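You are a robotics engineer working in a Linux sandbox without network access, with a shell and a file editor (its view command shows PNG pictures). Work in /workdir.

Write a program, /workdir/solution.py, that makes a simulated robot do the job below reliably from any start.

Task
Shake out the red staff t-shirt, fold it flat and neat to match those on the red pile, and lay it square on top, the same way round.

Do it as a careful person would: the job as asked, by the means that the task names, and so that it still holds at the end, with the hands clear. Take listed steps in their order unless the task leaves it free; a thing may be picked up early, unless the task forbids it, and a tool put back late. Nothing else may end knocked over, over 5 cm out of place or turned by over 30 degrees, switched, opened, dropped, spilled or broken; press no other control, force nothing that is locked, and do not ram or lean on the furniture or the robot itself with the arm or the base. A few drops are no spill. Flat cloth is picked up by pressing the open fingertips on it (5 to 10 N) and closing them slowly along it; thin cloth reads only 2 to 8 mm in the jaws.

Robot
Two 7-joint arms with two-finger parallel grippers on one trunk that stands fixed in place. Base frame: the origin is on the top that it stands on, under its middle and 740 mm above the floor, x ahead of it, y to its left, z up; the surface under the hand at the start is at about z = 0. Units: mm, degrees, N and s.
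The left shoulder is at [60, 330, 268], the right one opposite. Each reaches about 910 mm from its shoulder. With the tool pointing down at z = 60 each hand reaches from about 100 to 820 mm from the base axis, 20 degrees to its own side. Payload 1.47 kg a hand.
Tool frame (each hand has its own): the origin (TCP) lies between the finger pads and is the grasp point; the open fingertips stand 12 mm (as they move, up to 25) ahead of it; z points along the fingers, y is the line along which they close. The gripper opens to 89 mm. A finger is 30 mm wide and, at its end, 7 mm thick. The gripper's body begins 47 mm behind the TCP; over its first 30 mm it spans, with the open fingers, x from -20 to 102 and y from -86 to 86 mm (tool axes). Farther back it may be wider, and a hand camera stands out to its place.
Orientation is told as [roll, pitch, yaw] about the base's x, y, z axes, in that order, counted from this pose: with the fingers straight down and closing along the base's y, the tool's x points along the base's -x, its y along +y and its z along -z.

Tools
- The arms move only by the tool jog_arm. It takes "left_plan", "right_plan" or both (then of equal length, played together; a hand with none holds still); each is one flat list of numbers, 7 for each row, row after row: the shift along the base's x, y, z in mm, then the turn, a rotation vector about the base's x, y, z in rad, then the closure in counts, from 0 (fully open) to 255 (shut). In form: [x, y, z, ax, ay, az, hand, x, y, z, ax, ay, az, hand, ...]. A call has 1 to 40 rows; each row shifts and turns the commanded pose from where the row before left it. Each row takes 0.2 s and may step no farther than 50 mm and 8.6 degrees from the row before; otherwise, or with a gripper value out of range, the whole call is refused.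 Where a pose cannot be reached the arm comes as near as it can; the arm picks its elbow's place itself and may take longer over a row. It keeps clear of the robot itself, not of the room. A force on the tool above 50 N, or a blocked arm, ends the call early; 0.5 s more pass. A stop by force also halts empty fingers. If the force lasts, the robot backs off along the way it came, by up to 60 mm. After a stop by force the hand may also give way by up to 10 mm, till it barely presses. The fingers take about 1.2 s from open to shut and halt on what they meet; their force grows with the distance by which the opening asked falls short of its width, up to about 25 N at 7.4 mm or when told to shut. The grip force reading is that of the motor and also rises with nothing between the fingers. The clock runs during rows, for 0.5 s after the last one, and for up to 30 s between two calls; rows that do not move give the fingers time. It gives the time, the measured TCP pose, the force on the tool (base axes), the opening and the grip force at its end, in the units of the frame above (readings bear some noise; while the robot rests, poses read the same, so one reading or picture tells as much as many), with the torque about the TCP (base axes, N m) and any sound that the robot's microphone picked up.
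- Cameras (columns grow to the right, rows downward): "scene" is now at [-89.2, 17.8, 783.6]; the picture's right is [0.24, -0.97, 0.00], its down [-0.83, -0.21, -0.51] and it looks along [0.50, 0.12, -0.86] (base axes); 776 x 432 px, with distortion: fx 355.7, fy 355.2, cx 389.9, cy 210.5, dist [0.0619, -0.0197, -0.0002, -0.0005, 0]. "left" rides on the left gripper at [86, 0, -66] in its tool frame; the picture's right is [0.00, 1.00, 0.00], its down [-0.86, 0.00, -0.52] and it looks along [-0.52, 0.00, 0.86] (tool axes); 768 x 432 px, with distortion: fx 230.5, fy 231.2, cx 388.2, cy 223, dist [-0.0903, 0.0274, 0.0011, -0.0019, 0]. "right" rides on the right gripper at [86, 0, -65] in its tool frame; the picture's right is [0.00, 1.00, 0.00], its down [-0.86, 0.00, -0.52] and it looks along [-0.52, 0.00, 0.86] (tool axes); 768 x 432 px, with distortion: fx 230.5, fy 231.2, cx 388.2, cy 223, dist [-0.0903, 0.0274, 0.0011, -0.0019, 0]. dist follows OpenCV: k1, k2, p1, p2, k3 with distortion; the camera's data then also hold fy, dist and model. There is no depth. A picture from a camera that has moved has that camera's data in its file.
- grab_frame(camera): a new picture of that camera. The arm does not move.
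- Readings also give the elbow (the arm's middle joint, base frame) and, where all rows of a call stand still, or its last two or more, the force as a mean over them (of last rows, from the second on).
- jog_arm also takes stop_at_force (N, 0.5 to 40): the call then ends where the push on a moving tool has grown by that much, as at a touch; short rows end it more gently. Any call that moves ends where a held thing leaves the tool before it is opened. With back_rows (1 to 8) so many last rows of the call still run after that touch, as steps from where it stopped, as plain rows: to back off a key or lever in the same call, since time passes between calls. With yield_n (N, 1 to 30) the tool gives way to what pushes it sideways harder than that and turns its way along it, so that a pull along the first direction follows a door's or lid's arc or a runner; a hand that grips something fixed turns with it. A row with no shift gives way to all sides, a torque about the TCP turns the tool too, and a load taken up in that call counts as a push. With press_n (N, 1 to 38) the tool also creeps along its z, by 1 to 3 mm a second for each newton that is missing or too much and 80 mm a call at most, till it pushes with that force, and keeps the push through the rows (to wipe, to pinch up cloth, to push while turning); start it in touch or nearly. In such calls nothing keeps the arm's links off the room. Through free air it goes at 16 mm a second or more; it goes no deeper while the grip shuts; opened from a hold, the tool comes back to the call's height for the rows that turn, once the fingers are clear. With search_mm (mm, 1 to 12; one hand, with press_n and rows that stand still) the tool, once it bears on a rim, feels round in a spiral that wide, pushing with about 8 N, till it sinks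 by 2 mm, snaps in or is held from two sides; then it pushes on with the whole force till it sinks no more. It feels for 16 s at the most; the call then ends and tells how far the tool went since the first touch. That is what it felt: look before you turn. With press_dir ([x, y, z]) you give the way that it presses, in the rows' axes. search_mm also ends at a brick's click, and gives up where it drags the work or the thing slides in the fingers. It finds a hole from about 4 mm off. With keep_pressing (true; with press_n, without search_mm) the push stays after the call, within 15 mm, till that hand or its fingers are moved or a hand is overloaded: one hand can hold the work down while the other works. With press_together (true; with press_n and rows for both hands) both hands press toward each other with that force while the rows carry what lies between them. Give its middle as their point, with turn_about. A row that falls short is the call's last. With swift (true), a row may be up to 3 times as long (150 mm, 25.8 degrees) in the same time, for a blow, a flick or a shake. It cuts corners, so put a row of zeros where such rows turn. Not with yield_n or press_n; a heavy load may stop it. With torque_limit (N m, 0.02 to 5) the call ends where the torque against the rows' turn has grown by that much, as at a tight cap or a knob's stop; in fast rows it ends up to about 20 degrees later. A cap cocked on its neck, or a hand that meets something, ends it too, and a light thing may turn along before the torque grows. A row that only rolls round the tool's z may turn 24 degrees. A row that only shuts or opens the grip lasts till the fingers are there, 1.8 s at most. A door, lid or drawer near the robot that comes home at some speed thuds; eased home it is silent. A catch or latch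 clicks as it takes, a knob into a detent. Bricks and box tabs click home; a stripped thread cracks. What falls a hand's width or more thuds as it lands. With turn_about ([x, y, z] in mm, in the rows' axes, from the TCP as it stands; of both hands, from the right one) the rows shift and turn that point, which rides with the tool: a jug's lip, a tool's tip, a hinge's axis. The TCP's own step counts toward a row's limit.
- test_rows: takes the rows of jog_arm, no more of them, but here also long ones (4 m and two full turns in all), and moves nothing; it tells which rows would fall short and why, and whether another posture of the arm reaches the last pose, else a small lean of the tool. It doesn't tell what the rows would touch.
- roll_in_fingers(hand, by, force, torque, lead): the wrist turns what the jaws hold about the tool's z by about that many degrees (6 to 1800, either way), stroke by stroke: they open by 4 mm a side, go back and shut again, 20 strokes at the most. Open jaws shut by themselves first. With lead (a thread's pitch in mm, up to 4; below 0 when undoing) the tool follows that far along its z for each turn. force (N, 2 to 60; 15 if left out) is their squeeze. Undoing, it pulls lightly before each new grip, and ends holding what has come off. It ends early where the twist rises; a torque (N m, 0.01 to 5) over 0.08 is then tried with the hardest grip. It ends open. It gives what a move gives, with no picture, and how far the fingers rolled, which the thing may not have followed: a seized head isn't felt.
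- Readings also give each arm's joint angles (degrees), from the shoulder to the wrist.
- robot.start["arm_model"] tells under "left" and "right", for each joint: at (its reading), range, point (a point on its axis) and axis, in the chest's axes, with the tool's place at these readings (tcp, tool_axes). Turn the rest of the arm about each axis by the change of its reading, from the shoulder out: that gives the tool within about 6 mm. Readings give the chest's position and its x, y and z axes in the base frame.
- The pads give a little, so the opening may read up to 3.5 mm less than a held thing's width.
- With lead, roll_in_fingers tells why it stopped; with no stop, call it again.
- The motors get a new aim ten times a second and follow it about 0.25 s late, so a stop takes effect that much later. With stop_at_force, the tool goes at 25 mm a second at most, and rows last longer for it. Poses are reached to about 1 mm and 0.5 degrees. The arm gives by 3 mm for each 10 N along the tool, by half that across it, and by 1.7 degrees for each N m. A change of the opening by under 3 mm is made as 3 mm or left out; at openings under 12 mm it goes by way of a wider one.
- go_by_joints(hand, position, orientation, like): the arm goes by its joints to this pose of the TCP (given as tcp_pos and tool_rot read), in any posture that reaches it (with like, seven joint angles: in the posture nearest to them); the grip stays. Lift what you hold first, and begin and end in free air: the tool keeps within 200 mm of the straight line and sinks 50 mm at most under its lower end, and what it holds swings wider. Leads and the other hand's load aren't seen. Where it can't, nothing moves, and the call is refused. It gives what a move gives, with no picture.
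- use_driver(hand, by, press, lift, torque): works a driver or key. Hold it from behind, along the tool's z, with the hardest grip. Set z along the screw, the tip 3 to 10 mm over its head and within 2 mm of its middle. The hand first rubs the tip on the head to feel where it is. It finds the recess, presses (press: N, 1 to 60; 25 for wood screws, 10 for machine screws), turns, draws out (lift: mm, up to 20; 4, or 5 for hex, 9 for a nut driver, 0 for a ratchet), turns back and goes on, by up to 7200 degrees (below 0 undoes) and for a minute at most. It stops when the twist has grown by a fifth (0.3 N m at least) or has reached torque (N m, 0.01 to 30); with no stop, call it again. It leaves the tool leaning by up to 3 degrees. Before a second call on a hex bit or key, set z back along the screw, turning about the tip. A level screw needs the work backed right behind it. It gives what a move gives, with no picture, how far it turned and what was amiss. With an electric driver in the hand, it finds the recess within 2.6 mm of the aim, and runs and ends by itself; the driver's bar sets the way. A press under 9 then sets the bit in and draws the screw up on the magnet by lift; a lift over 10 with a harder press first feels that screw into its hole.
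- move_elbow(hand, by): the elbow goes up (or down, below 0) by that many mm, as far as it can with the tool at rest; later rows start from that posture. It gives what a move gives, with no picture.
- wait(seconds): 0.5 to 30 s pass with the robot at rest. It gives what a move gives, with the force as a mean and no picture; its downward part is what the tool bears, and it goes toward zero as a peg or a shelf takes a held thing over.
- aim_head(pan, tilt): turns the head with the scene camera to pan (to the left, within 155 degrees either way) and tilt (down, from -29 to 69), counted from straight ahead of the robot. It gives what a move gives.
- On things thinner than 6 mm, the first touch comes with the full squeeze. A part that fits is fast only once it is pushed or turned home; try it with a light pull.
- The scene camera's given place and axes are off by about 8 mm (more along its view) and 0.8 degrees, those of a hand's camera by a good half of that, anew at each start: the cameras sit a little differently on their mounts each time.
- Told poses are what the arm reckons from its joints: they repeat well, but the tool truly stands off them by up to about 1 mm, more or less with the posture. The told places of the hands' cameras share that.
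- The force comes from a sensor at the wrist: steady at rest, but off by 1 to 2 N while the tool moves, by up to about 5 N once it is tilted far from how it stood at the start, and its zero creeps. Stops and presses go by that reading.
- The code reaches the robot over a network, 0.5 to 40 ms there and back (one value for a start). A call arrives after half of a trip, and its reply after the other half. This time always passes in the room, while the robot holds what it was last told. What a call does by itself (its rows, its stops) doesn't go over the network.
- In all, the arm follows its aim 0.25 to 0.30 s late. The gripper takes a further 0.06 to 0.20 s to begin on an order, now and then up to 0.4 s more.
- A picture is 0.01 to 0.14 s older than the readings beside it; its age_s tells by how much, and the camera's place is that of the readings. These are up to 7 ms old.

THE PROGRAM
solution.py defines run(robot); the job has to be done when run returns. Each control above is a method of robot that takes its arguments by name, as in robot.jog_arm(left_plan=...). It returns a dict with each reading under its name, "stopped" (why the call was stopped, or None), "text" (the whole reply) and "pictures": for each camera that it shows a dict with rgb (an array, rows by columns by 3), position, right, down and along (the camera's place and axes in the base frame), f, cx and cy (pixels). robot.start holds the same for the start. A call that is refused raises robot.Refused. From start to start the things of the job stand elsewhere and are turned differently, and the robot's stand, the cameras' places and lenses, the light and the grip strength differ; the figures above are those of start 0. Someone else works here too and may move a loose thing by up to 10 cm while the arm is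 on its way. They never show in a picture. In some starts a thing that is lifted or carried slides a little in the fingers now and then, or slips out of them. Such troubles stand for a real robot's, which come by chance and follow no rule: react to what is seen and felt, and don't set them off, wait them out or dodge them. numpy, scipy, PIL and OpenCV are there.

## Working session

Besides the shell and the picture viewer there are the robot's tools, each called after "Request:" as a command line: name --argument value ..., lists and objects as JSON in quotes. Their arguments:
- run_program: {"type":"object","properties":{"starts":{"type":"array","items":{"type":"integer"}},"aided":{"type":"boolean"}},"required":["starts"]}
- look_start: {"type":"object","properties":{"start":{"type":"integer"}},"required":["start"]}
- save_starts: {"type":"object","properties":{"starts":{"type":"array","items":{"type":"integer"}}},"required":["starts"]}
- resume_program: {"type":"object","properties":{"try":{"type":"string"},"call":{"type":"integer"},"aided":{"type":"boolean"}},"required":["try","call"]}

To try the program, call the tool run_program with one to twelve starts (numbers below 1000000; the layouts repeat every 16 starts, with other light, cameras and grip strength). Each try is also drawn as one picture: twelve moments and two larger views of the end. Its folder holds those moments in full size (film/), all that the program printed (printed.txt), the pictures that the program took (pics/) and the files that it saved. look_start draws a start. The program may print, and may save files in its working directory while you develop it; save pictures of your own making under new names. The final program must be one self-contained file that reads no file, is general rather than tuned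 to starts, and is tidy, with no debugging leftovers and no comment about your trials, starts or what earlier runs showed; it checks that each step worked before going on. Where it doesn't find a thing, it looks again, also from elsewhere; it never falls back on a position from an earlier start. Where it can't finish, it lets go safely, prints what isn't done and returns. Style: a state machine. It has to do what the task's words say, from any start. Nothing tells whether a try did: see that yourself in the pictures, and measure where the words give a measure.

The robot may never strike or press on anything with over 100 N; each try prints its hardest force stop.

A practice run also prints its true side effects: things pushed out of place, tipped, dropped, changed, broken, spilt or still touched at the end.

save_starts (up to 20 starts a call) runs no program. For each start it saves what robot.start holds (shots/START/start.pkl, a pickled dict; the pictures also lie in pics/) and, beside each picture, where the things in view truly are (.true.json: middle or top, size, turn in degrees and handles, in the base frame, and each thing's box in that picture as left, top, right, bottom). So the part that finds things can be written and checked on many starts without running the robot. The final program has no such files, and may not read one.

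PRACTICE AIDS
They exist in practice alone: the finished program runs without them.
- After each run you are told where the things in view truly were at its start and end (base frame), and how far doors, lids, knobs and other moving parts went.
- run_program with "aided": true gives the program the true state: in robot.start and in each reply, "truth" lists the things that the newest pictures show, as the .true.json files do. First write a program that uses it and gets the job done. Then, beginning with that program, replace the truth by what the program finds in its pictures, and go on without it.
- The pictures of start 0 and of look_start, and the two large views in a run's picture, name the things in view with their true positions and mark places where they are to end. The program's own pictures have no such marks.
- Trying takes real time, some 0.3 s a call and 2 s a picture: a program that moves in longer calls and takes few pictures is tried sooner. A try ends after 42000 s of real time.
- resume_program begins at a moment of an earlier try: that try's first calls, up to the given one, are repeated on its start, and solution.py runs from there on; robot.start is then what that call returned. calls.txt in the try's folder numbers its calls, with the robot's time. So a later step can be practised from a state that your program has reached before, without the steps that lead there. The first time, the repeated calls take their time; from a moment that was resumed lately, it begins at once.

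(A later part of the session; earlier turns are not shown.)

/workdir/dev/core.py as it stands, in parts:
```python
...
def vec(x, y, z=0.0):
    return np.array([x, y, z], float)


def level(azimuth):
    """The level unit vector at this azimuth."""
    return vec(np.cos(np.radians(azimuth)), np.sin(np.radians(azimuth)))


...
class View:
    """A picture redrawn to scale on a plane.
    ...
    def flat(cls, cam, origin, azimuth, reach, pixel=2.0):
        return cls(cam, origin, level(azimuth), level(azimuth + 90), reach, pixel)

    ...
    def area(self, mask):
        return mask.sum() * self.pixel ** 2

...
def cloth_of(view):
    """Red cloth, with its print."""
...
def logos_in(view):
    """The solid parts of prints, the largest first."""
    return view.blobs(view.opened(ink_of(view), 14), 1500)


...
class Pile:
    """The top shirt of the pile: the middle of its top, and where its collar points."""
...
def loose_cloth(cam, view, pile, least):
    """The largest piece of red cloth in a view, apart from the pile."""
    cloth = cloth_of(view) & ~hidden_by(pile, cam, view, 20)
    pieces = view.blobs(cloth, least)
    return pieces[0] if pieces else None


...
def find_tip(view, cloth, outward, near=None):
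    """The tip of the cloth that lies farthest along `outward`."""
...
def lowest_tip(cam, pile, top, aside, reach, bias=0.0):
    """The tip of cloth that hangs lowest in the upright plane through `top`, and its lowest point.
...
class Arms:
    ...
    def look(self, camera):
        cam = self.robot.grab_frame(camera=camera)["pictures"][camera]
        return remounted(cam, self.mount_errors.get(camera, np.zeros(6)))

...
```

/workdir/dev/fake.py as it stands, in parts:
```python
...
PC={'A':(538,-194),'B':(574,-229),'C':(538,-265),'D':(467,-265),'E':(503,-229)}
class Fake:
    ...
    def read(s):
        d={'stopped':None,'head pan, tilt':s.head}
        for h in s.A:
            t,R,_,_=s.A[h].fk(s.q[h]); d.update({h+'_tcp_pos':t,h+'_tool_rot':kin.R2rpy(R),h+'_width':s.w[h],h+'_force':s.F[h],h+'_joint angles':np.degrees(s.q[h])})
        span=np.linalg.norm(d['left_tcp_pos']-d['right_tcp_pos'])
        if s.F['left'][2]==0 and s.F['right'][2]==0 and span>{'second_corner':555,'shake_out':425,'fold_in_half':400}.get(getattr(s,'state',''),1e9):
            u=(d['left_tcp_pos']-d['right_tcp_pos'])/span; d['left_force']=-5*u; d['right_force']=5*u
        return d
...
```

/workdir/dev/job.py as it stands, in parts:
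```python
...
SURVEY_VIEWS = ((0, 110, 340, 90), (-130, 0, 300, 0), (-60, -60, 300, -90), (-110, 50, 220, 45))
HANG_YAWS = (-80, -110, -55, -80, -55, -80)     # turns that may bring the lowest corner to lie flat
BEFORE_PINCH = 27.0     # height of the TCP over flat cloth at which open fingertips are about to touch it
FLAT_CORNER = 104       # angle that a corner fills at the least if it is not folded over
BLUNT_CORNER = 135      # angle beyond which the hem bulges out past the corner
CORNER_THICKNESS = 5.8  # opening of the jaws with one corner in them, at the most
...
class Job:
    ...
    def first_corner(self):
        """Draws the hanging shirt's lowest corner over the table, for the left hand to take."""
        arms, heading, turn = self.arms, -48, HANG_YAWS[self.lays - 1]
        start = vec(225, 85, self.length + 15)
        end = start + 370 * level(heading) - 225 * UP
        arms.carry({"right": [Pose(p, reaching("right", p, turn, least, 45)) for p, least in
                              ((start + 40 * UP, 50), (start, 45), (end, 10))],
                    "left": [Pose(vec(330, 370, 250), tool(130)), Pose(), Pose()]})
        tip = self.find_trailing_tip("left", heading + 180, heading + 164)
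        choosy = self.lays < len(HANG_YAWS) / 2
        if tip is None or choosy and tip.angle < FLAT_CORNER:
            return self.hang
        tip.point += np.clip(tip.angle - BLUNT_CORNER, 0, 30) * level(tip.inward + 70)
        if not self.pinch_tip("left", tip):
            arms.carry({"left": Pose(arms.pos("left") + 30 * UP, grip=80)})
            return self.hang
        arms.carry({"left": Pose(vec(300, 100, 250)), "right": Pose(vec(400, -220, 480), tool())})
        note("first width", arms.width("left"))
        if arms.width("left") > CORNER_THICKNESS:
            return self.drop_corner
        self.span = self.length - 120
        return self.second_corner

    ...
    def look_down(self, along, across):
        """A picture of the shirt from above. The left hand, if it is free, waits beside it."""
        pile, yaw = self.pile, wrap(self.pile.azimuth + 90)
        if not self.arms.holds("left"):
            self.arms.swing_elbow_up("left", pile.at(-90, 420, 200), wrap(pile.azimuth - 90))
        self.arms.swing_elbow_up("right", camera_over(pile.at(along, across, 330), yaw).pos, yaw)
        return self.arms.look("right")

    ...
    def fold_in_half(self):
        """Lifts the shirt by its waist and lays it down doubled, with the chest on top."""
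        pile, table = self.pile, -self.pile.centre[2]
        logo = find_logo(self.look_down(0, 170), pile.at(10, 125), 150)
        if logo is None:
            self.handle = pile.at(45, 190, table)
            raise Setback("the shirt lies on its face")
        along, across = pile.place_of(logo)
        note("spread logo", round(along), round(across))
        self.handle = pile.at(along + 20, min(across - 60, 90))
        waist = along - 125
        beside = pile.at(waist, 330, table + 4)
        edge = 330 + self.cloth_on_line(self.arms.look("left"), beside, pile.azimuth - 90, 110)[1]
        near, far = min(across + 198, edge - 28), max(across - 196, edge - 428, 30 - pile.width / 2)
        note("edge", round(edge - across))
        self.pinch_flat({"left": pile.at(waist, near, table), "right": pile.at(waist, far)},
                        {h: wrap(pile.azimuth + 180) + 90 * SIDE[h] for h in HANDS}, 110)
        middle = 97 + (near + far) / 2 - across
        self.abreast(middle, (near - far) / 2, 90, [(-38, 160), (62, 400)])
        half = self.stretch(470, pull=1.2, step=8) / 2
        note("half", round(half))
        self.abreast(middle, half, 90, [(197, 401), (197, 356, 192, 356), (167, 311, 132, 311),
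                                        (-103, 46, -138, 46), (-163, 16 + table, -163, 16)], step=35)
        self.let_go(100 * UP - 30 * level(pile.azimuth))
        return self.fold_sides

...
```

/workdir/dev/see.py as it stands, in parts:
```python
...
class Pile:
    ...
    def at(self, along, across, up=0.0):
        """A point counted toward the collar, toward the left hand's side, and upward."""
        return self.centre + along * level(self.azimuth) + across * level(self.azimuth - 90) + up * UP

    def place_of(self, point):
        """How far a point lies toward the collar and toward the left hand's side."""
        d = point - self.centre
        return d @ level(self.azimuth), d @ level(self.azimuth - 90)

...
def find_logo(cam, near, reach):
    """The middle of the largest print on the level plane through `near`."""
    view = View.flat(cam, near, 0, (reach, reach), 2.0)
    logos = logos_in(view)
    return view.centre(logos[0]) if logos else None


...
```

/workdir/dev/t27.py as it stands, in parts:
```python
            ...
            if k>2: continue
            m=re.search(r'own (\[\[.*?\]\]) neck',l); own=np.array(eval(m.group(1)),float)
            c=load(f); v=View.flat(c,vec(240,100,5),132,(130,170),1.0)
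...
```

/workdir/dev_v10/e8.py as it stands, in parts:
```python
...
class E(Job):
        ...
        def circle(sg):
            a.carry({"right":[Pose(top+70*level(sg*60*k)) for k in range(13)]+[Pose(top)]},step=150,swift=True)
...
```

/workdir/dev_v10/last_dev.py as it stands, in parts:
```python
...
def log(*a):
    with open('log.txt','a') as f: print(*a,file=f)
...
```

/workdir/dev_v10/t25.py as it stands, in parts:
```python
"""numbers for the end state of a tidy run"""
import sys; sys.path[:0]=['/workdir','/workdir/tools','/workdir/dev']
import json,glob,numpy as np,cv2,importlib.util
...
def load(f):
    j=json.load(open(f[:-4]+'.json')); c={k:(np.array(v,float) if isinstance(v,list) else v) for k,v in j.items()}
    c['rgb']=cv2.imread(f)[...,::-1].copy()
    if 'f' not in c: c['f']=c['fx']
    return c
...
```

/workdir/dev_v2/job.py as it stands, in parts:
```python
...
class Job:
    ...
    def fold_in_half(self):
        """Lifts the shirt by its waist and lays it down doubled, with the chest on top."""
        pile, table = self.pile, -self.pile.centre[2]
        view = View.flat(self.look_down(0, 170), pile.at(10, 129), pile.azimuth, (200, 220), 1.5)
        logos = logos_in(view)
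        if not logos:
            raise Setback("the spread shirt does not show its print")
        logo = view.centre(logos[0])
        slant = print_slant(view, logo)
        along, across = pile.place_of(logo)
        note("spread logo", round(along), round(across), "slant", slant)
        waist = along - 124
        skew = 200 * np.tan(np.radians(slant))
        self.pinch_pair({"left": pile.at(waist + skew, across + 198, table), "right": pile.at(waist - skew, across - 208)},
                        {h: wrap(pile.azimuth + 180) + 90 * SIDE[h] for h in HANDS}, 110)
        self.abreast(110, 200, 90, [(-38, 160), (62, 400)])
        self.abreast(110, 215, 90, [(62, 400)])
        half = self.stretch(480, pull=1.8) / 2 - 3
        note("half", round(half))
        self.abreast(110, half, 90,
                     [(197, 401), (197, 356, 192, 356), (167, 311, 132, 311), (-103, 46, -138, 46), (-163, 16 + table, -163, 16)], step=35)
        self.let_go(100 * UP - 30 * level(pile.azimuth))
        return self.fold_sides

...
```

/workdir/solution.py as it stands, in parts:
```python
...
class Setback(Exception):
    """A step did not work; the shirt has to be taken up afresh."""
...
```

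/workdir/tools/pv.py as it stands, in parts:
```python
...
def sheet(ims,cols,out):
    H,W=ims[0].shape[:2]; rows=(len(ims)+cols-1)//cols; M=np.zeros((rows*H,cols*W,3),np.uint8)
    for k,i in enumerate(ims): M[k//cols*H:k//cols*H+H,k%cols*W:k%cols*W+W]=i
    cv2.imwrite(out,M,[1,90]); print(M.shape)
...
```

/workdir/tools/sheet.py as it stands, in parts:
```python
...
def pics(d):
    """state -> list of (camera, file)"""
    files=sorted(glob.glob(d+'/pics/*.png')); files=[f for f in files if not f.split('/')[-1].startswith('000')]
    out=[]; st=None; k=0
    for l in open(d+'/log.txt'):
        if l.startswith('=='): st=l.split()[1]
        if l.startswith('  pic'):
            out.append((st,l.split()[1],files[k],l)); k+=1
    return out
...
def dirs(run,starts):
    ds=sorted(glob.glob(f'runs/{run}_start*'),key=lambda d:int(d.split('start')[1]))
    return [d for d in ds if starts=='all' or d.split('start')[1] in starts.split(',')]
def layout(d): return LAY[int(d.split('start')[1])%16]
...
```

View /workdir/viz/a.png

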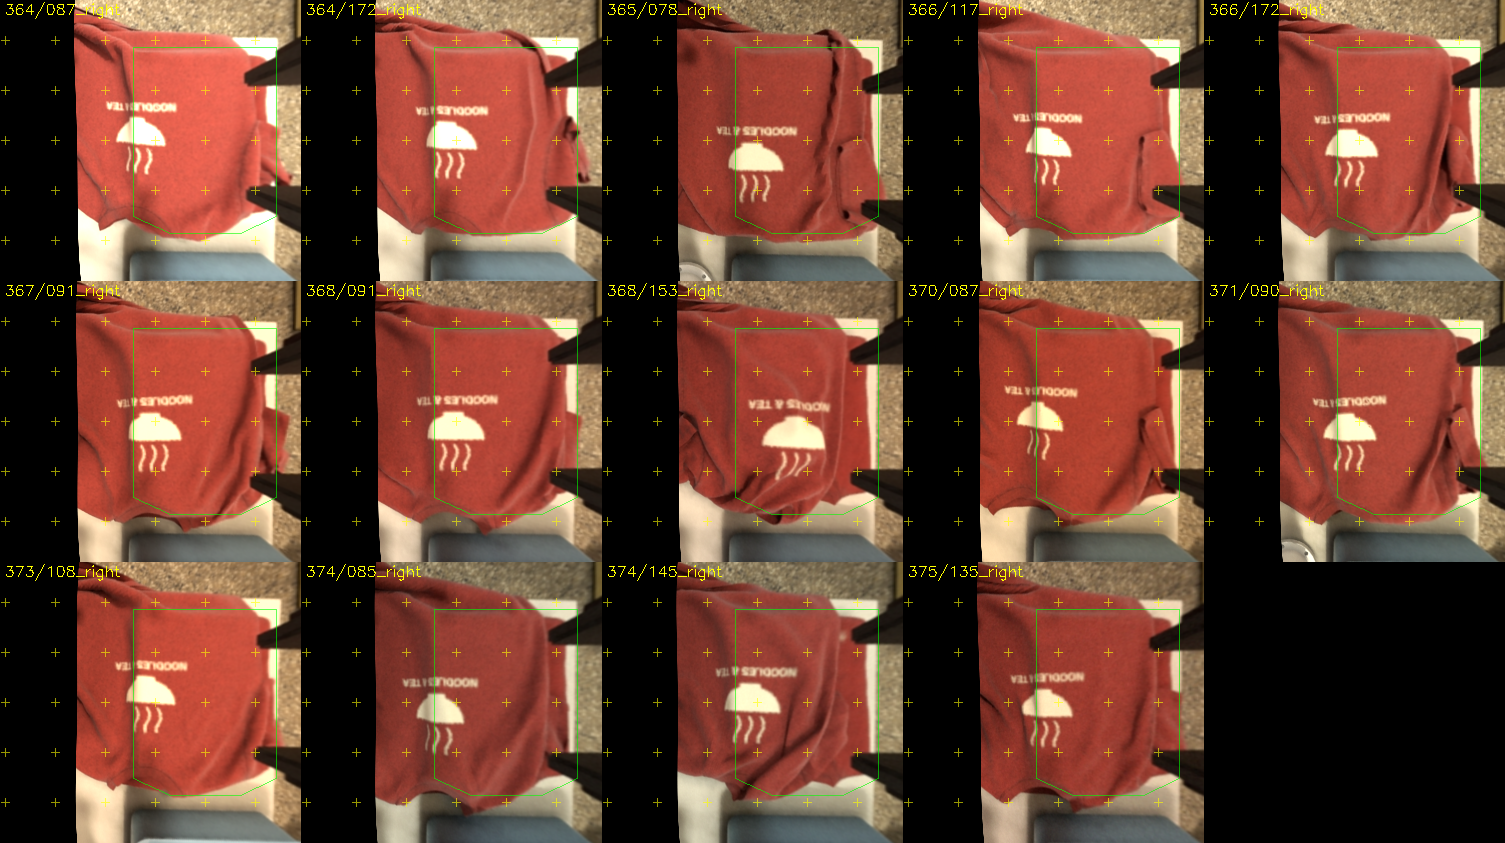

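View /workdir/viz/b.png

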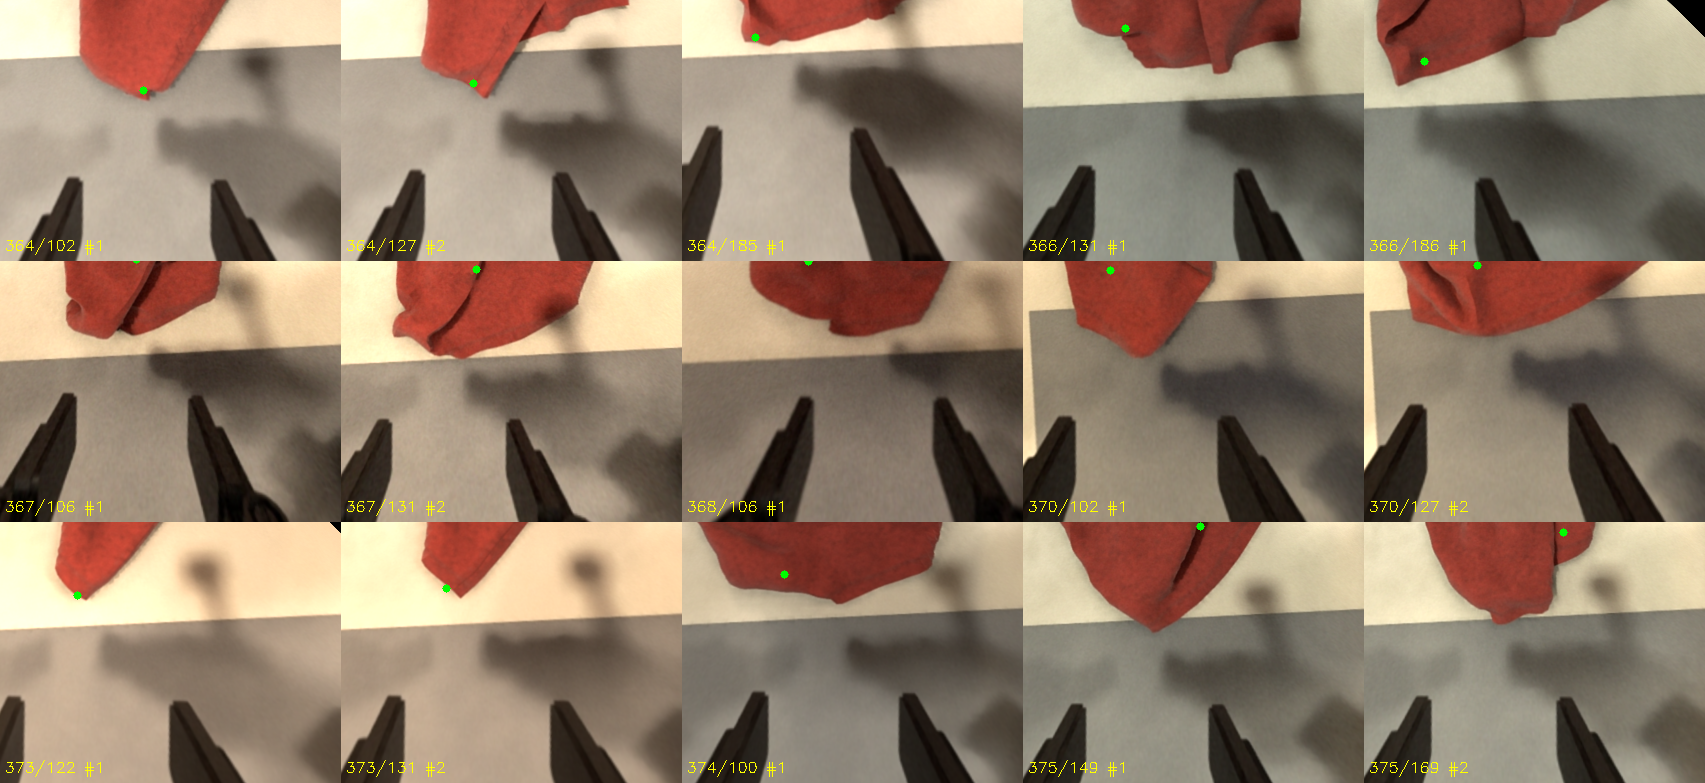

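```bash
cd /workdir
cat > dev/t28.py <<'EOF'
"""accepted first corners of first holds, with the roll that followed"""
import sys; sys.path[:0]=['/workdir','/workdir/tools','/workdir/dev']
from t25 import *
from sheet import sheet,PC
import re,pickle
rows=[]
for run in sys.argv[1:]:
  for d in dirs(run,'all'):
    allf=sorted(glob.glob(d+'/pics/*.png'))[3:]
    kinds=''.join(f.split('_')[-1][0] for f in allf)
    m=re.search('lslssrs',kinds)
    if not m: continue
    i=m.start(); pile=S.Pile(S.vec(*PC[layout(d)],39),226.,350,277,None)
    v=S.View(load(allf[i+6]),S.vec(330,0,430),S.UP,S.level(90),(330,330),3.0)
    lg=[l for l in S.logos_in(v) if v.area(l)>2600]; roll=v.t[lg[0]].mean() if lg else 999
    cam=load(allf[i+1]); view=S.View.flat(cam,S.vec(330,0,5),0,(210,230),2.0)
    tip=S.find_tip(view,S.loose_cloth(cam,view,pile,2000),132)
    c=load(allf[i+2]); view=S.View.flat(c,tip.point,0,(130,130),1.5); tip=S.find_tip(view,S.cloth_of(view),116,tip.point)
    f=S.lowest_tip(load(allf[i+3]),pile,S.vec(425,0,700),S.level(90),450,bias=0.6); depth=620-f[0][2]
    v=S.View.flat(c,tip.point-55*S.level(132),132,(85,100),1.0)
    im=np.clip((v.rgb-4)*190/np.median(v.rgb[v.red][:,0]),0,255).astype(np.uint8)[:,:,::-1].copy()
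    cv2.putText(im,f"{d[-3:]} #{kinds[:i+3].count('lsl')} a{tip.angle:.0f} d{depth:.0f} R{roll:.0f}",(2,164),0,0.42,(255,0,0),1)
    rows.append((abs(roll),im,d,allf[i+2],roll,depth,tip.angle))
rows.sort(key=lambda r:r[0]); sheet([r[1] for r in rows],9,'viz/a.png'); print(len(rows))
EOF
python dev/t28.py 042 043 045 046 047
```

```text
(1197, 1809, 3)
60
```

View /workdir/viz/a.png

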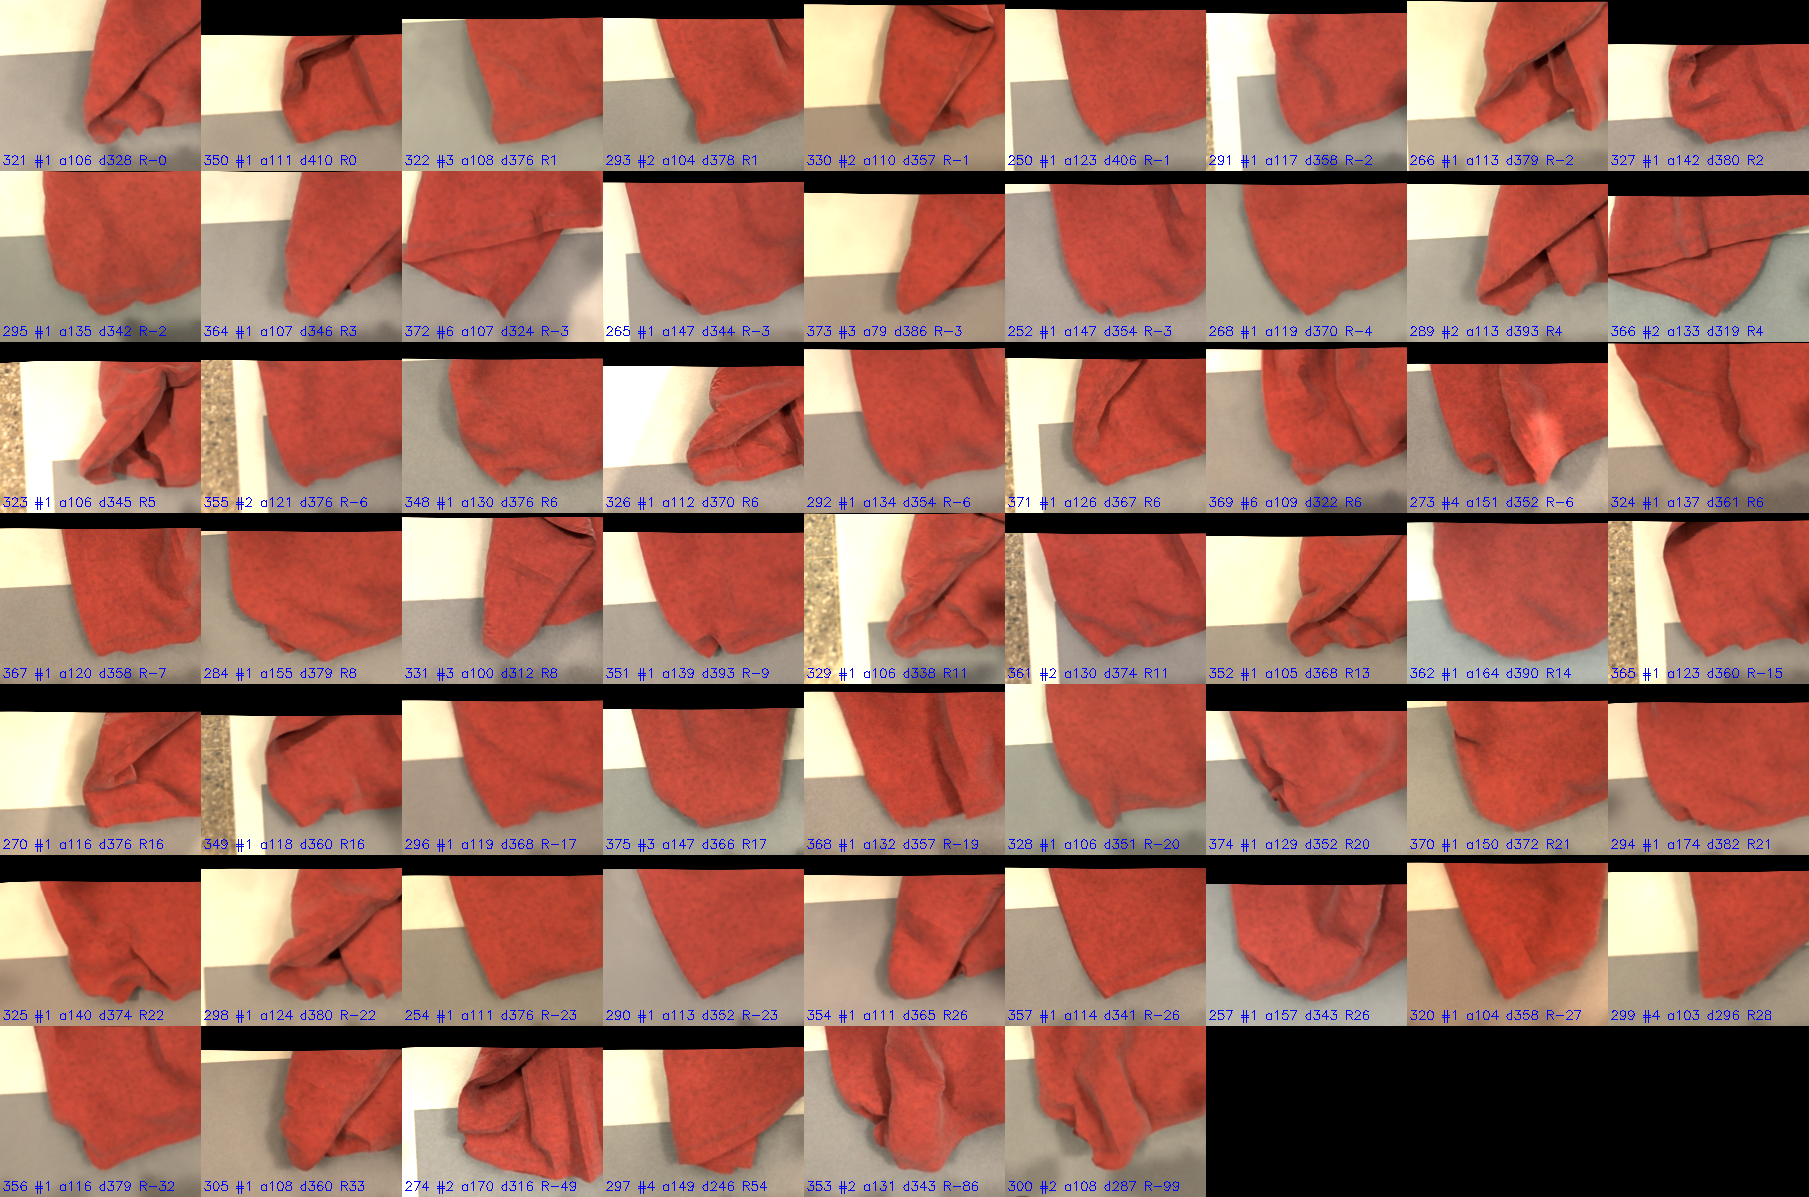

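```bash
cd /workdir
cat > dev/t29.py <<'EOF'
"""rejected first corners of first holds"""
import sys; sys.path[:0]=['/workdir','/workdir/tools','/workdir/dev']
from t25 import *
from sheet import sheet,PC,pics
import re,os
rows=[]; n=0
for run in sys.argv[1:]:
  for d in dirs(run,'all'):
    if run=='047' and int(d[-3:])%3==0: continue
    allf=sorted(glob.glob(d+'/pics/*.png'))[3:]; n+=1
    kinds=''.join(f.split('_')[-1][0] for f in allf)
    end=re.search('lslssrs',kinds); end=end.start() if end else len(kinds)
    T={p[2]:p[3] for p in pics(d)} if os.path.exists(d+'/log.txt') else {}
    pile=S.Pile(S.vec(*PC[layout(d)],39),226.,350,277,None)
    calls=[float(l.split()[1]) for l in open(d+'/calls.txt') if 'grab_frame' in l]
    for k,m in enumerate(re.finditer('lsls?',kinds[:end])):
        i=m.start()
        cam=load(allf[i+1]); view=S.View.flat(cam,S.vec(330,0,5),0,(210,230),2.0)
        tip=S.find_tip(view,S.loose_cloth(cam,view,pile,2000),132)
        c=load(allf[i+2]); view=S.View.flat(c,tip.point,0,(130,130),1.5); tip=S.find_tip(view,S.cloth_of(view),116,tip.point)
        why='angle' if calls[i+3]-calls[i+2]<11 else 'width'
        if len(m.group())==4:
            f=S.lowest_tip(load(allf[i+3]),pile,S.vec(425,0,700),S.level(90),450,bias=0.6); why='d%.0f'%(620-f[0][2])
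        v=S.View.flat(c,tip.point-55*S.level(132),132,(85,100),1.0)
        im=np.clip((v.rgb-4)*190/np.median(v.rgb[v.red][:,0]),0,255).astype(np.uint8)[:,:,::-1].copy()
        t=re.search(r'own (\[\[.*?\]\]) neck',T.get(allf[i+2],''))
        if t:
            q=np.array(eval(t.group(1)),float)[1]-v.origin; cv2.circle(im,(int(q@v.aside+100),int(q@v.ahead+85)),4,(0,255,0),-1)
        cv2.putText(im,f"{d[-3:]} #{k+1} a{tip.angle:.0f} {why}",(2,164),0,0.42,(255,0,0),1)
        rows.append((k,im))
rows.sort(key=lambda r:r[0]); sheet([r[1] for r in rows],8,'viz/a.png'); print(len(rows),n)
EOF
python dev/t29.py 042 043 045 046 047
```

```text
(513, 1608, 3)
23 56
```

View /workdir/viz/a.png

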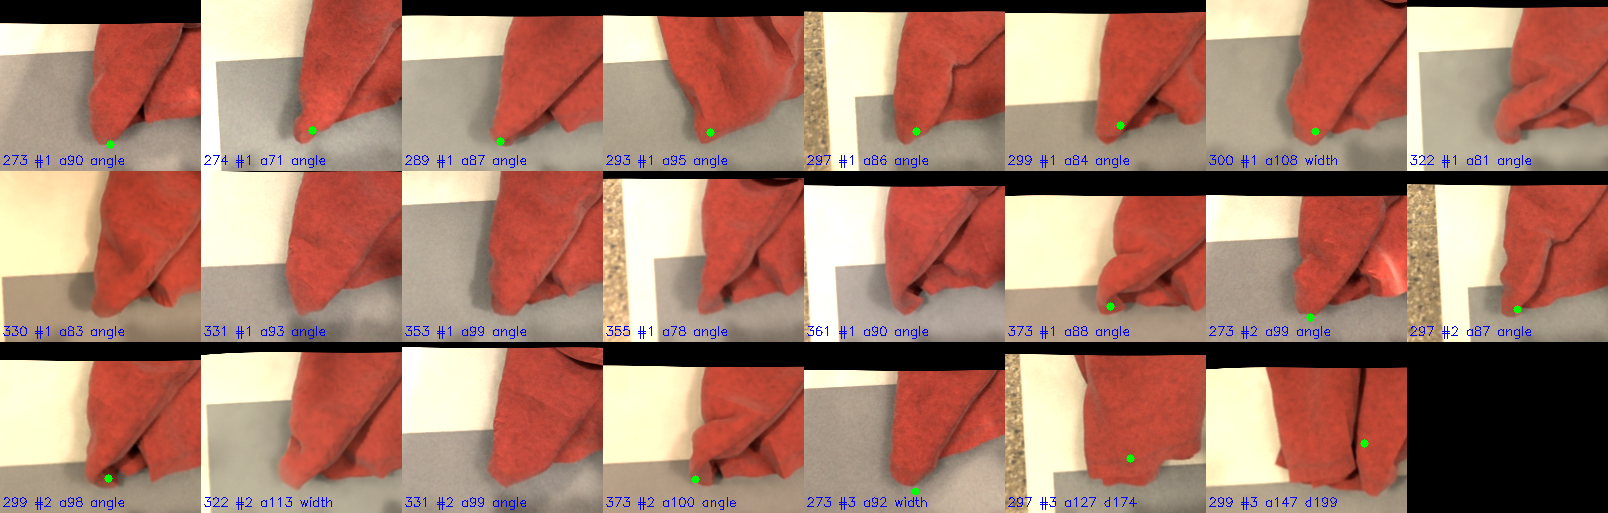

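```bash
cd /workdir && cp dev/job.py dev/job_shoulder.txt && cp dev_v10/job.py dev_v10/see.py dev_v10/fake.py dev/ && python - <<'EOF'
s=open('dev/job.py').read()
def rep(a,b):
    global s
    assert s.count(a)==1,a
    s=s.replace(a,b)
rep('HANG_YAWS = (-80, -110, -55, -80, -55, -80)','HANG_YAWS = (-80, -55, -80, -110, -55, -80)')
rep('FLAT_CORNER = 104       # angle that a corner fills at the least if it is not folded over\n','')
rep('''        choosy = self.lays < len(HANG_YAWS) / 2
        if tip is None or choosy and tip.angle < FLAT_CORNER:
''','''        if tip is None:
''')
rep('find_logo(self.look_down(0, 170), pile.at(10, 125), 150)','find_logo(self.look_down(0, 170), pile.at(40, 125), 220)')
rep('raise Setback("the shirt lies on its face")','raise Setback("the spread shirt does not show its print")')
open('dev/job.py','w').write(s)
EOF
python dev/build.py final && diff final_v10.py solution.py; cp solution.py final_v11.py; python dev/fake.py | tail -3
cat > dev/t30.py <<'EOF'
import sys; sys.path[:0]=['/workdir','/workdir/tools','/workdir/dev']
from t25 import *
from sheet import PC
import re
worst=0;n=0
for run in ('042','043','045','046'):
  for d in dirs(run,'all'):
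    allf=sorted(glob.glob(d+'/pics/*.png'))[3:]; kinds=''.join(f.split('_')[-1][0] for f in allf)
    pile=S.Pile(S.vec(*PC[layout(d)],39),226.,350,277,None); pile.centre=pile.at(-7,0)
    for m in re.finditer('srssr',kinds):
        v=S.View(load(allf[m.start()+2]),S.vec(330,0,430),S.UP,S.level(90),(330,330),3.0)
        if not [l for l in S.logos_in(v) if v.area(l)>2600]: continue
        c=load(allf[m.end()-1]); a=S.find_logo(c,pile.at(10,125),150); b=S.find_logo(c,pile.at(40,125),220)
        if a is None or b is None: print(d[-3:],allf[m.end()-1][-13:],a,b is not None and np.round(pile.place_of(b)))
        else: worst=max(worst,np.linalg.norm(a-b)); n+=1
print(n,'worst',worst)
EOF
python dev/t30.py
```

```text
511c511
< HANG_YAWS = (-80, -110, -55, -80, -55, -80)     # turns that may bring the lowest corner to lie flat
---
> HANG_YAWS = (-80, -55, -80, -110, -55, -80)     # turns that may bring the lowest corner to lie flat
513d512
< FLAT_CORNER = 104       # angle that a corner fills at the least if it is not folded over
743,744c742
<         choosy = self.lays < len(HANG_YAWS) / 2
<         if tip is None or choosy and tip.angle < FLAT_CORNER:
---
>         if tip is None:
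865c863
<         logo = find_logo(self.look_down(0, 170), pile.at(10, 125), 150)
---
>         logo = find_logo(self.look_down(0, 170), pile.at(40, 125), 220)
868c866
<             raise Setback("the shirt lies on its face")
---
>             raise Setback("the spread shirt does not show its print")
pat            right | e  0 z432 q1  44 m 30/4 | e  0 z426 q1  37 m 29/4 | e  0 z444 q1  38 m 19/4 | e  0 z492 q1  53 m 11/4 | e  0 z466 q1  48 m 20/4
inspect        right | e  0 z504 q1  42 m  3/7 | e  0 z503 q1  35 m  3/7 | e  0 z508 q1  36 m  1/7 | e  0 z481 q1  52 m 11/7 | e  0 z494 q1  47 m  7/7
inspect        left  | e  0 z472 q1  39 m 19/7 | e  0 z487 q1  33 m 15/7 | e  0 z480 q1  40 m 20/7 | e  0 z439 q1  58 m 18/4 | e  0 z454 q1  48 m 19/4
305 312_right.png None False
353 102_right.png None [45. 29.]
353 368_right.png None [42. 25.]
56 worst 0.5411827354209989
```

Request:
run_program --starts '[384,385,386,387,389,390,392,393,394,395,396,397]' --aided false

```text
start 384: the program ran to its end; ended at 248 s after 133 calls; force stops 0; side effects: none; picture: runs/048_start384/film.png
truly, at the start (base frame, mm): red staff t-shirt middle [350.0, 86.0, 46.0], its own corners (two of the hem, then the upper outer ends) [[355.0, -21.0, 2.0], [357.0, 16.0, 1.0], [428.0, 18.0, 30.0], [416.0, 12.0, 4.0]], the middle of its top edge [344.0, 148.0, 80.0], 12% lying open; folded staff t-shirt middle [538.0, -194.0, 29.0], turned 136.0 degrees; folded staff t-shirt middle [537.0, -201.0, 9.0], turned 134.0 degrees
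truly, at the end (base frame, mm): red staff t-shirt middle [537.0, -192.0, 50.0], its own corners (two of the hem, then the upper outer ends) [[483.0, -325.0, 42.0], [407.0, -215.0, 48.0], [498.0, -267.0, 47.0], [458.0, -211.0, 40.0]], the middle of its top edge [404.0, -318.0, 41.0], 30% lying open; laundry basket middle [286.0, -463.0, 45.0], turned 135.0 degrees
The shirt lies folded on the pile.

start 385: the program ran to its end; ended at 1523 s after 874 calls; force stops 0; side effects: none; picture: runs/048_start385/film.png
truly, at the start (base frame, mm): red staff t-shirt middle [433.0, 37.0, 46.0], its own corners (two of the hem, then the upper outer ends) [[473.0, -62.0, 2.0], [463.0, -27.0, 1.0], [530.0, -2.0, 30.0], [519.0, -12.0, 4.0]], the middle of its top edge [406.0, 94.0, 79.0], 12% lying open; folded staff t-shirt middle [574.0, -229.0, 29.0], turned 136.0 degrees; folded staff t-shirt middle [573.0, -236.0, 9.0], turned 134.0 degrees
truly, at the end (base frame, mm): red staff t-shirt middle [351.0, -1.0, 33.0], its own corners (two of the hem, then the upper outer ends) [[351.0, 171.0, 2.0], [365.0, 118.0, 71.0], [430.0, 100.0, 1.0], [382.0, -161.0, 66.0]], the middle of its top edge [392.0, -102.0, 4.0], 17% lying open; laundry basket middle [322.0, -499.0, 45.0], turned 135.0 degrees
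inspect: the folded shirt is not square
second_corner: a hand did not get where it was sent
shake_out: the shirt would not hang open
shake_out: the shirt would not hang open
shake_out: the shirt would not hang open
shake_out: the shirt would not hang open
shake_out: the shirt would not hang open
Not done: the shirt does not lie neatly folded on the pile.

start 386: the program ran to its end; ended at 265 s after 157 calls; force stops 0; side effects: none; picture: runs/048_start386/film.png
truly, at the start (base frame, mm): red staff t-shirt middle [337.0, 6.0, 46.0], its own corners (two of the hem, then the upper outer ends) [[350.0, -101.0, 2.0], [349.0, -64.0, 1.0], [420.0, -58.0, 30.0], [408.0, -65.0, 4.0]], the middle of its top edge [327.0, 66.0, 80.0], 12% lying open; folded staff t-shirt middle [538.0, -265.0, 29.0], turned 136.0 degrees; folded staff t-shirt middle [537.0, -272.0, 9.0], turned 134.0 degrees
truly, at the end (base frame, mm): red staff t-shirt middle [540.0, -261.0, 50.0], its own corners (two of the hem, then the upper outer ends) [[457.0, -337.0, 49.0], [404.0, -267.0, 49.0], [533.0, -317.0, 49.0], [437.0, -296.0, 40.0]], the middle of its top edge [406.0, -383.0, 41.0], 30% lying open; laundry basket middle [286.0, -534.0, 45.0], turned 135.0 degrees; folded staff t-shirt middle [538.0, -265.0, 29.0], turned 136.0 degrees
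survey: the pile was shifted while it was measured
The shirt lies folded on the pile.

start 387: the program ran to its end; ended at 240 s after 135 calls; force stops 0; side effects: none; picture: runs/048_start387/film.png
truly, at the start (base frame, mm): red staff t-shirt middle [275.0, 6.0, 46.0], its own corners (two of the hem, then the upper outer ends) [[284.0, -100.0, 2.0], [285.0, -64.0, 1.0], [356.0, -60.0, 30.0], [343.0, -67.0, 4.0]], the middle of its top edge [268.0, 68.0, 80.0], 12% lying open; folded staff t-shirt middle [467.0, -265.0, 29.0], turned 136.0 degrees; folded staff t-shirt middle [467.0, -272.0, 9.0], turned 134.0 degrees
truly, at the end (base frame, mm): red staff t-shirt middle [471.0, -257.0, 50.0], its own corners (two of the hem, then the upper outer ends) [[410.0, -397.0, 41.0], [364.0, -299.0, 44.0], [438.0, -338.0, 44.0], [411.0, -265.0, 40.0]], the middle of its top edge [351.0, -394.0, 41.0], 29% lying open; laundry basket middle [216.0, -534.0, 45.0], turned 135.0 degrees; folded staff t-shirt middle [468.0, -265.0, 29.0], turned 136.0 degrees; folded staff t-shirt middle [467.0, -272.0, 9.0], turned 134.0 degrees
The shirt lies folded on the pile.

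start 389: the program ran to its end; ended at 260 s after 146 calls; force stops 0; side effects: none; picture: runs/048_start389/film.png
truly, at the start (base frame, mm): red staff t-shirt middle [344.0, 85.0, 46.0], its own corners (two of the hem, then the upper outer ends) [[350.0, -22.0, 2.0], [352.0, 14.0, 1.0], [423.0, 17.0, 30.0], [411.0, 11.0, 4.0]], the middle of its top edge [338.0, 146.0, 80.0], 12% lying open; folded staff t-shirt middle [538.0, -194.0, 29.0], turned 136.0 degrees; folded staff t-shirt middle [537.0, -201.0, 9.0], turned 134.0 degrees; laundry basket middle [286.0, -463.0, 45.0], turned 135.0 degrees
truly, at the end (base frame, mm): red staff t-shirt middle [545.0, -184.0, 50.0], its own corners (two of the hem, then the upper outer ends) [[486.0, -306.0, 41.0], [427.0, -247.0, 43.0], [515.0, -262.0, 46.0], [481.0, -189.0, 40.0]], the middle of its top edge [423.0, -322.0, 41.0], 29% lying open; laundry basket middle [286.0, -463.0, 45.0], turned 135.0 degrees
The shirt lies folded on the pile.

start 390: the program ran to its end; ended at 247 s after 142 calls; force stops 0; side effects: none; picture: runs/048_start390/film.png
truly, at the start (base frame, mm): red staff t-shirt middle [303.0, 53.0, 47.0], its own corners (two of the hem, then the upper outer ends) [[366.0, -34.0, 2.0], [347.0, -2.0, 1.0], [406.0, 39.0, 30.0], [399.0, 26.0, 4.0]], the middle of its top edge [264.0, 101.0, 81.0], 12% lying open; folded staff t-shirt middle [538.0, -194.0, 29.0], turned 136.0 degrees; folded staff t-shirt middle [537.0, -201.0, 9.0], turned 134.0 degrees; laundry basket middle [286.0, -463.0, 45.0], turned 135.0 degrees
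truly, at the end (base frame, mm): red staff t-shirt middle [554.0, -180.0, 51.0], its own corners (two of the hem, then the upper outer ends) [[477.0, -252.0, 50.0], [394.0, -209.0, 44.0], [527.0, -251.0, 49.0], [480.0, -199.0, 40.0]], the middle of its top edge [427.0, -315.0, 41.0], 29% lying open; laundry basket middle [286.0, -463.0, 45.0], turned 135.0 degrees
The shirt lies folded on the pile.

start 392: the program ran to its end; ended at 230 s after 129 calls; force stops 0; side effects: none; picture: runs/048_start392/film.png
truly, at the start (base frame, mm): red staff t-shirt middle [327.0, 61.0, 46.0], its own corners (two of the hem, then the upper outer ends) [[332.0, -46.0, 2.0], [334.0, -10.0, 1.0], [406.0, -8.0, 30.0], [393.0, -14.0, 4.0]], the middle of its top edge [321.0, 122.0, 80.0], 12% lying open; folded staff t-shirt middle [538.0, -194.0, 29.0], turned 136.0 degrees; folded staff t-shirt middle [537.0, -201.0, 9.0], turned 134.0 degrees; laundry basket middle [286.0, -463.0, 45.0], turned 135.0 degrees
truly, at the end (base frame, mm): red staff t-shirt middle [546.0, -184.0, 51.0], its own corners (two of the hem, then the upper outer ends) [[469.0, -275.0, 41.0], [389.0, -222.0, 52.0], [542.0, -237.0, 49.0], [460.0, -212.0, 44.0]], the middle of its top edge [409.0, -292.0, 42.0], 28% lying open; laundry basket middle [286.0, -463.0, 45.0], turned 135.0 degrees
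The shirt lies folded on the pile.

start 393: the program ran to its end; ended at 236 s after 137 calls; force stops 0; side effects: none; picture: runs/048_start393/film.png
truly, at the start (base frame, mm): red staff t-shirt middle [287.0, 7.0, 46.0], its own corners (two of the hem, then the upper outer ends) [[311.0, -97.0, 2.0], [307.0, -61.0, 1.0], [377.0, -46.0, 30.0], [365.0, -55.0, 4.0]], the middle of its top edge [270.0, 67.0, 80.0], 12% lying open; folded staff t-shirt middle [468.0, -265.0, 29.0], turned 136.0 degrees; folded staff t-shirt middle [467.0, -272.0, 9.0], turned 134.0 degrees
truly, at the end (base frame, mm): red staff t-shirt middle [476.0, -255.0, 51.0], its own corners (two of the hem, then the upper outer ends) [[388.0, -341.0, 41.0], [337.0, -278.0, 45.0], [455.0, -326.0, 51.0], [410.0, -295.0, 40.0]], the middle of its top edge [359.0, -393.0, 41.0], 28% lying open; laundry basket middle [216.0, -534.0, 45.0], turned 135.0 degrees; folded staff t-shirt middle [468.0, -264.0, 29.0], turned 136.0 degrees; folded staff t-shirt middle [467.0, -272.0, 9.0], turned 134.0 degrees
The shirt lies folded on the pile.

start 394: the program ran to its end; ended at 237 s after 138 calls; force stops 0; side effects: none; picture: runs/048_start394/film.png
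truly, at the start (base frame, mm): red staff t-shirt middle [352.0, 38.0, 46.0], its own corners (two of the hem, then the upper outer ends) [[388.0, -63.0, 2.0], [379.0, -27.0, 1.0], [447.0, -5.0, 30.0], [436.0, -14.0, 4.0]], the middle of its top edge [328.0, 96.0, 79.0], 12% lying open; folded staff t-shirt middle [503.0, -229.0, 29.0], turned 136.0 degrees; folded staff t-shirt middle [502.0, -236.0, 9.0], turned 134.0 degrees
truly, at the end (base frame, mm): red staff t-shirt middle [505.0, -229.0, 50.0], its own corners (two of the hem, then the upper outer ends) [[413.0, -320.0, 41.0], [325.0, -256.0, 41.0], [494.0, -285.0, 49.0], [424.0, -262.0, 40.0]], the middle of its top edge [374.0, -344.0, 41.0], 29% lying open; laundry basket middle [251.0, -499.0, 45.0], turned 135.0 degrees; folded staff t-shirt middle [503.0, -229.0, 29.0], turned 136.0 degrees
The shirt lies folded on the pile.

start 395: the program ran to its end; ended at 238 s after 139 calls; force stops 0; side effects: none; picture: runs/048_start395/film.png
truly, at the start (base frame, mm): red staff t-shirt middle [322.0, 81.0, 46.0], its own corners (two of the hem, then the upper outer ends) [[350.0, -23.0, 2.0], [344.0, 14.0, 1.0], [414.0, 30.0, 30.0], [402.0, 22.0, 4.0]], the middle of its top edge [303.0, 139.0, 80.0], 12% lying open; folded staff t-shirt middle [538.0, -194.0, 29.0], turned 136.0 degrees; folded staff t-shirt middle [537.0, -201.0, 9.0], turned 134.0 degrees
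truly, at the end (base frame, mm): red staff t-shirt middle [544.0, -182.0, 51.0], its own corners (two of the hem, then the upper outer ends) [[442.0, -270.0, 45.0], [372.0, -200.0, 44.0], [538.0, -228.0, 49.0], [459.0, -222.0, 40.0]], the middle of its top edge [420.0, -310.0, 41.0], 28% lying open; laundry basket middle [286.0, -463.0, 45.0], turned 135.0 degrees
The shirt lies folded on the pile.

start 396: the program ran to its end; ended at 236 s after 131 calls; force stops 0; side effects: none; picture: runs/048_start396/film.png
truly, at the start (base frame, mm): red staff t-shirt middle [375.0, 44.0, 46.0], its own corners (two of the hem, then the upper outer ends) [[430.0, -48.0, 2.0], [415.0, -14.0, 1.0], [477.0, 21.0, 30.0], [469.0, 9.0, 4.0]], the middle of its top edge [341.0, 95.0, 80.0], 12% lying open; folded staff t-shirt middle [574.0, -229.0, 29.0], turned 136.0 degrees; folded staff t-shirt middle [573.0, -236.0, 9.0], turned 134.0 degrees; laundry basket middle [322.0, -499.0, 45.0], turned 135.0 degrees
truly, at the end (base frame, mm): red staff t-shirt middle [582.0, -218.0, 50.0], its own corners (two of the hem, then the upper outer ends) [[496.0, -295.0, 43.0], [423.0, -245.0, 41.0], [564.0, -267.0, 50.0], [497.0, -237.0, 40.0]], the middle of its top edge [450.0, -345.0, 41.0], 30% lying open; laundry basket middle [322.0, -499.0, 45.0], turned 135.0 degrees
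The shirt lies folded on the pile.

start 397: the program ran to its end; ended at 235 s after 136 calls; force stops 0; side effects: none; picture: runs/048_start397/film.png
truly, at the start (base frame, mm): red staff t-shirt middle [283.0, 5.0, 46.0], its own corners (two of the hem, then the upper outer ends) [[307.0, -100.0, 2.0], [303.0, -64.0, 1.0], [373.0, -49.0, 30.0], [361.0, -58.0, 4.0]], the middle of its top edge [266.0, 64.0, 80.0], 12% lying open; folded staff t-shirt middle [467.0, -265.0, 29.0], turned 136.0 degrees; folded staff t-shirt middle [467.0, -272.0, 9.0], turned 134.0 degrees; laundry basket middle [216.0, -534.0, 45.0], turned 135.0 degrees
truly, at the end (base frame, mm): red staff t-shirt middle [476.0, -252.0, 50.0], its own corners (two of the hem, then the upper outer ends) [[424.0, -380.0, 41.0], [378.0, -311.0, 44.0], [438.0, -351.0, 46.0], [420.0, -260.0, 40.0]], the middle of its top edge [355.0, -401.0, 41.0], 30% lying open; laundry basket middle [216.0, -534.0, 45.0], turned 135.0 degrees; folded staff t-shirt middle [467.0, -265.0, 29.0], turned 136.0 degrees; folded staff t-shirt middle [467.0, -272.0, 9.0], turned 134.0 degrees
The shirt lies folded on the pile.
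```

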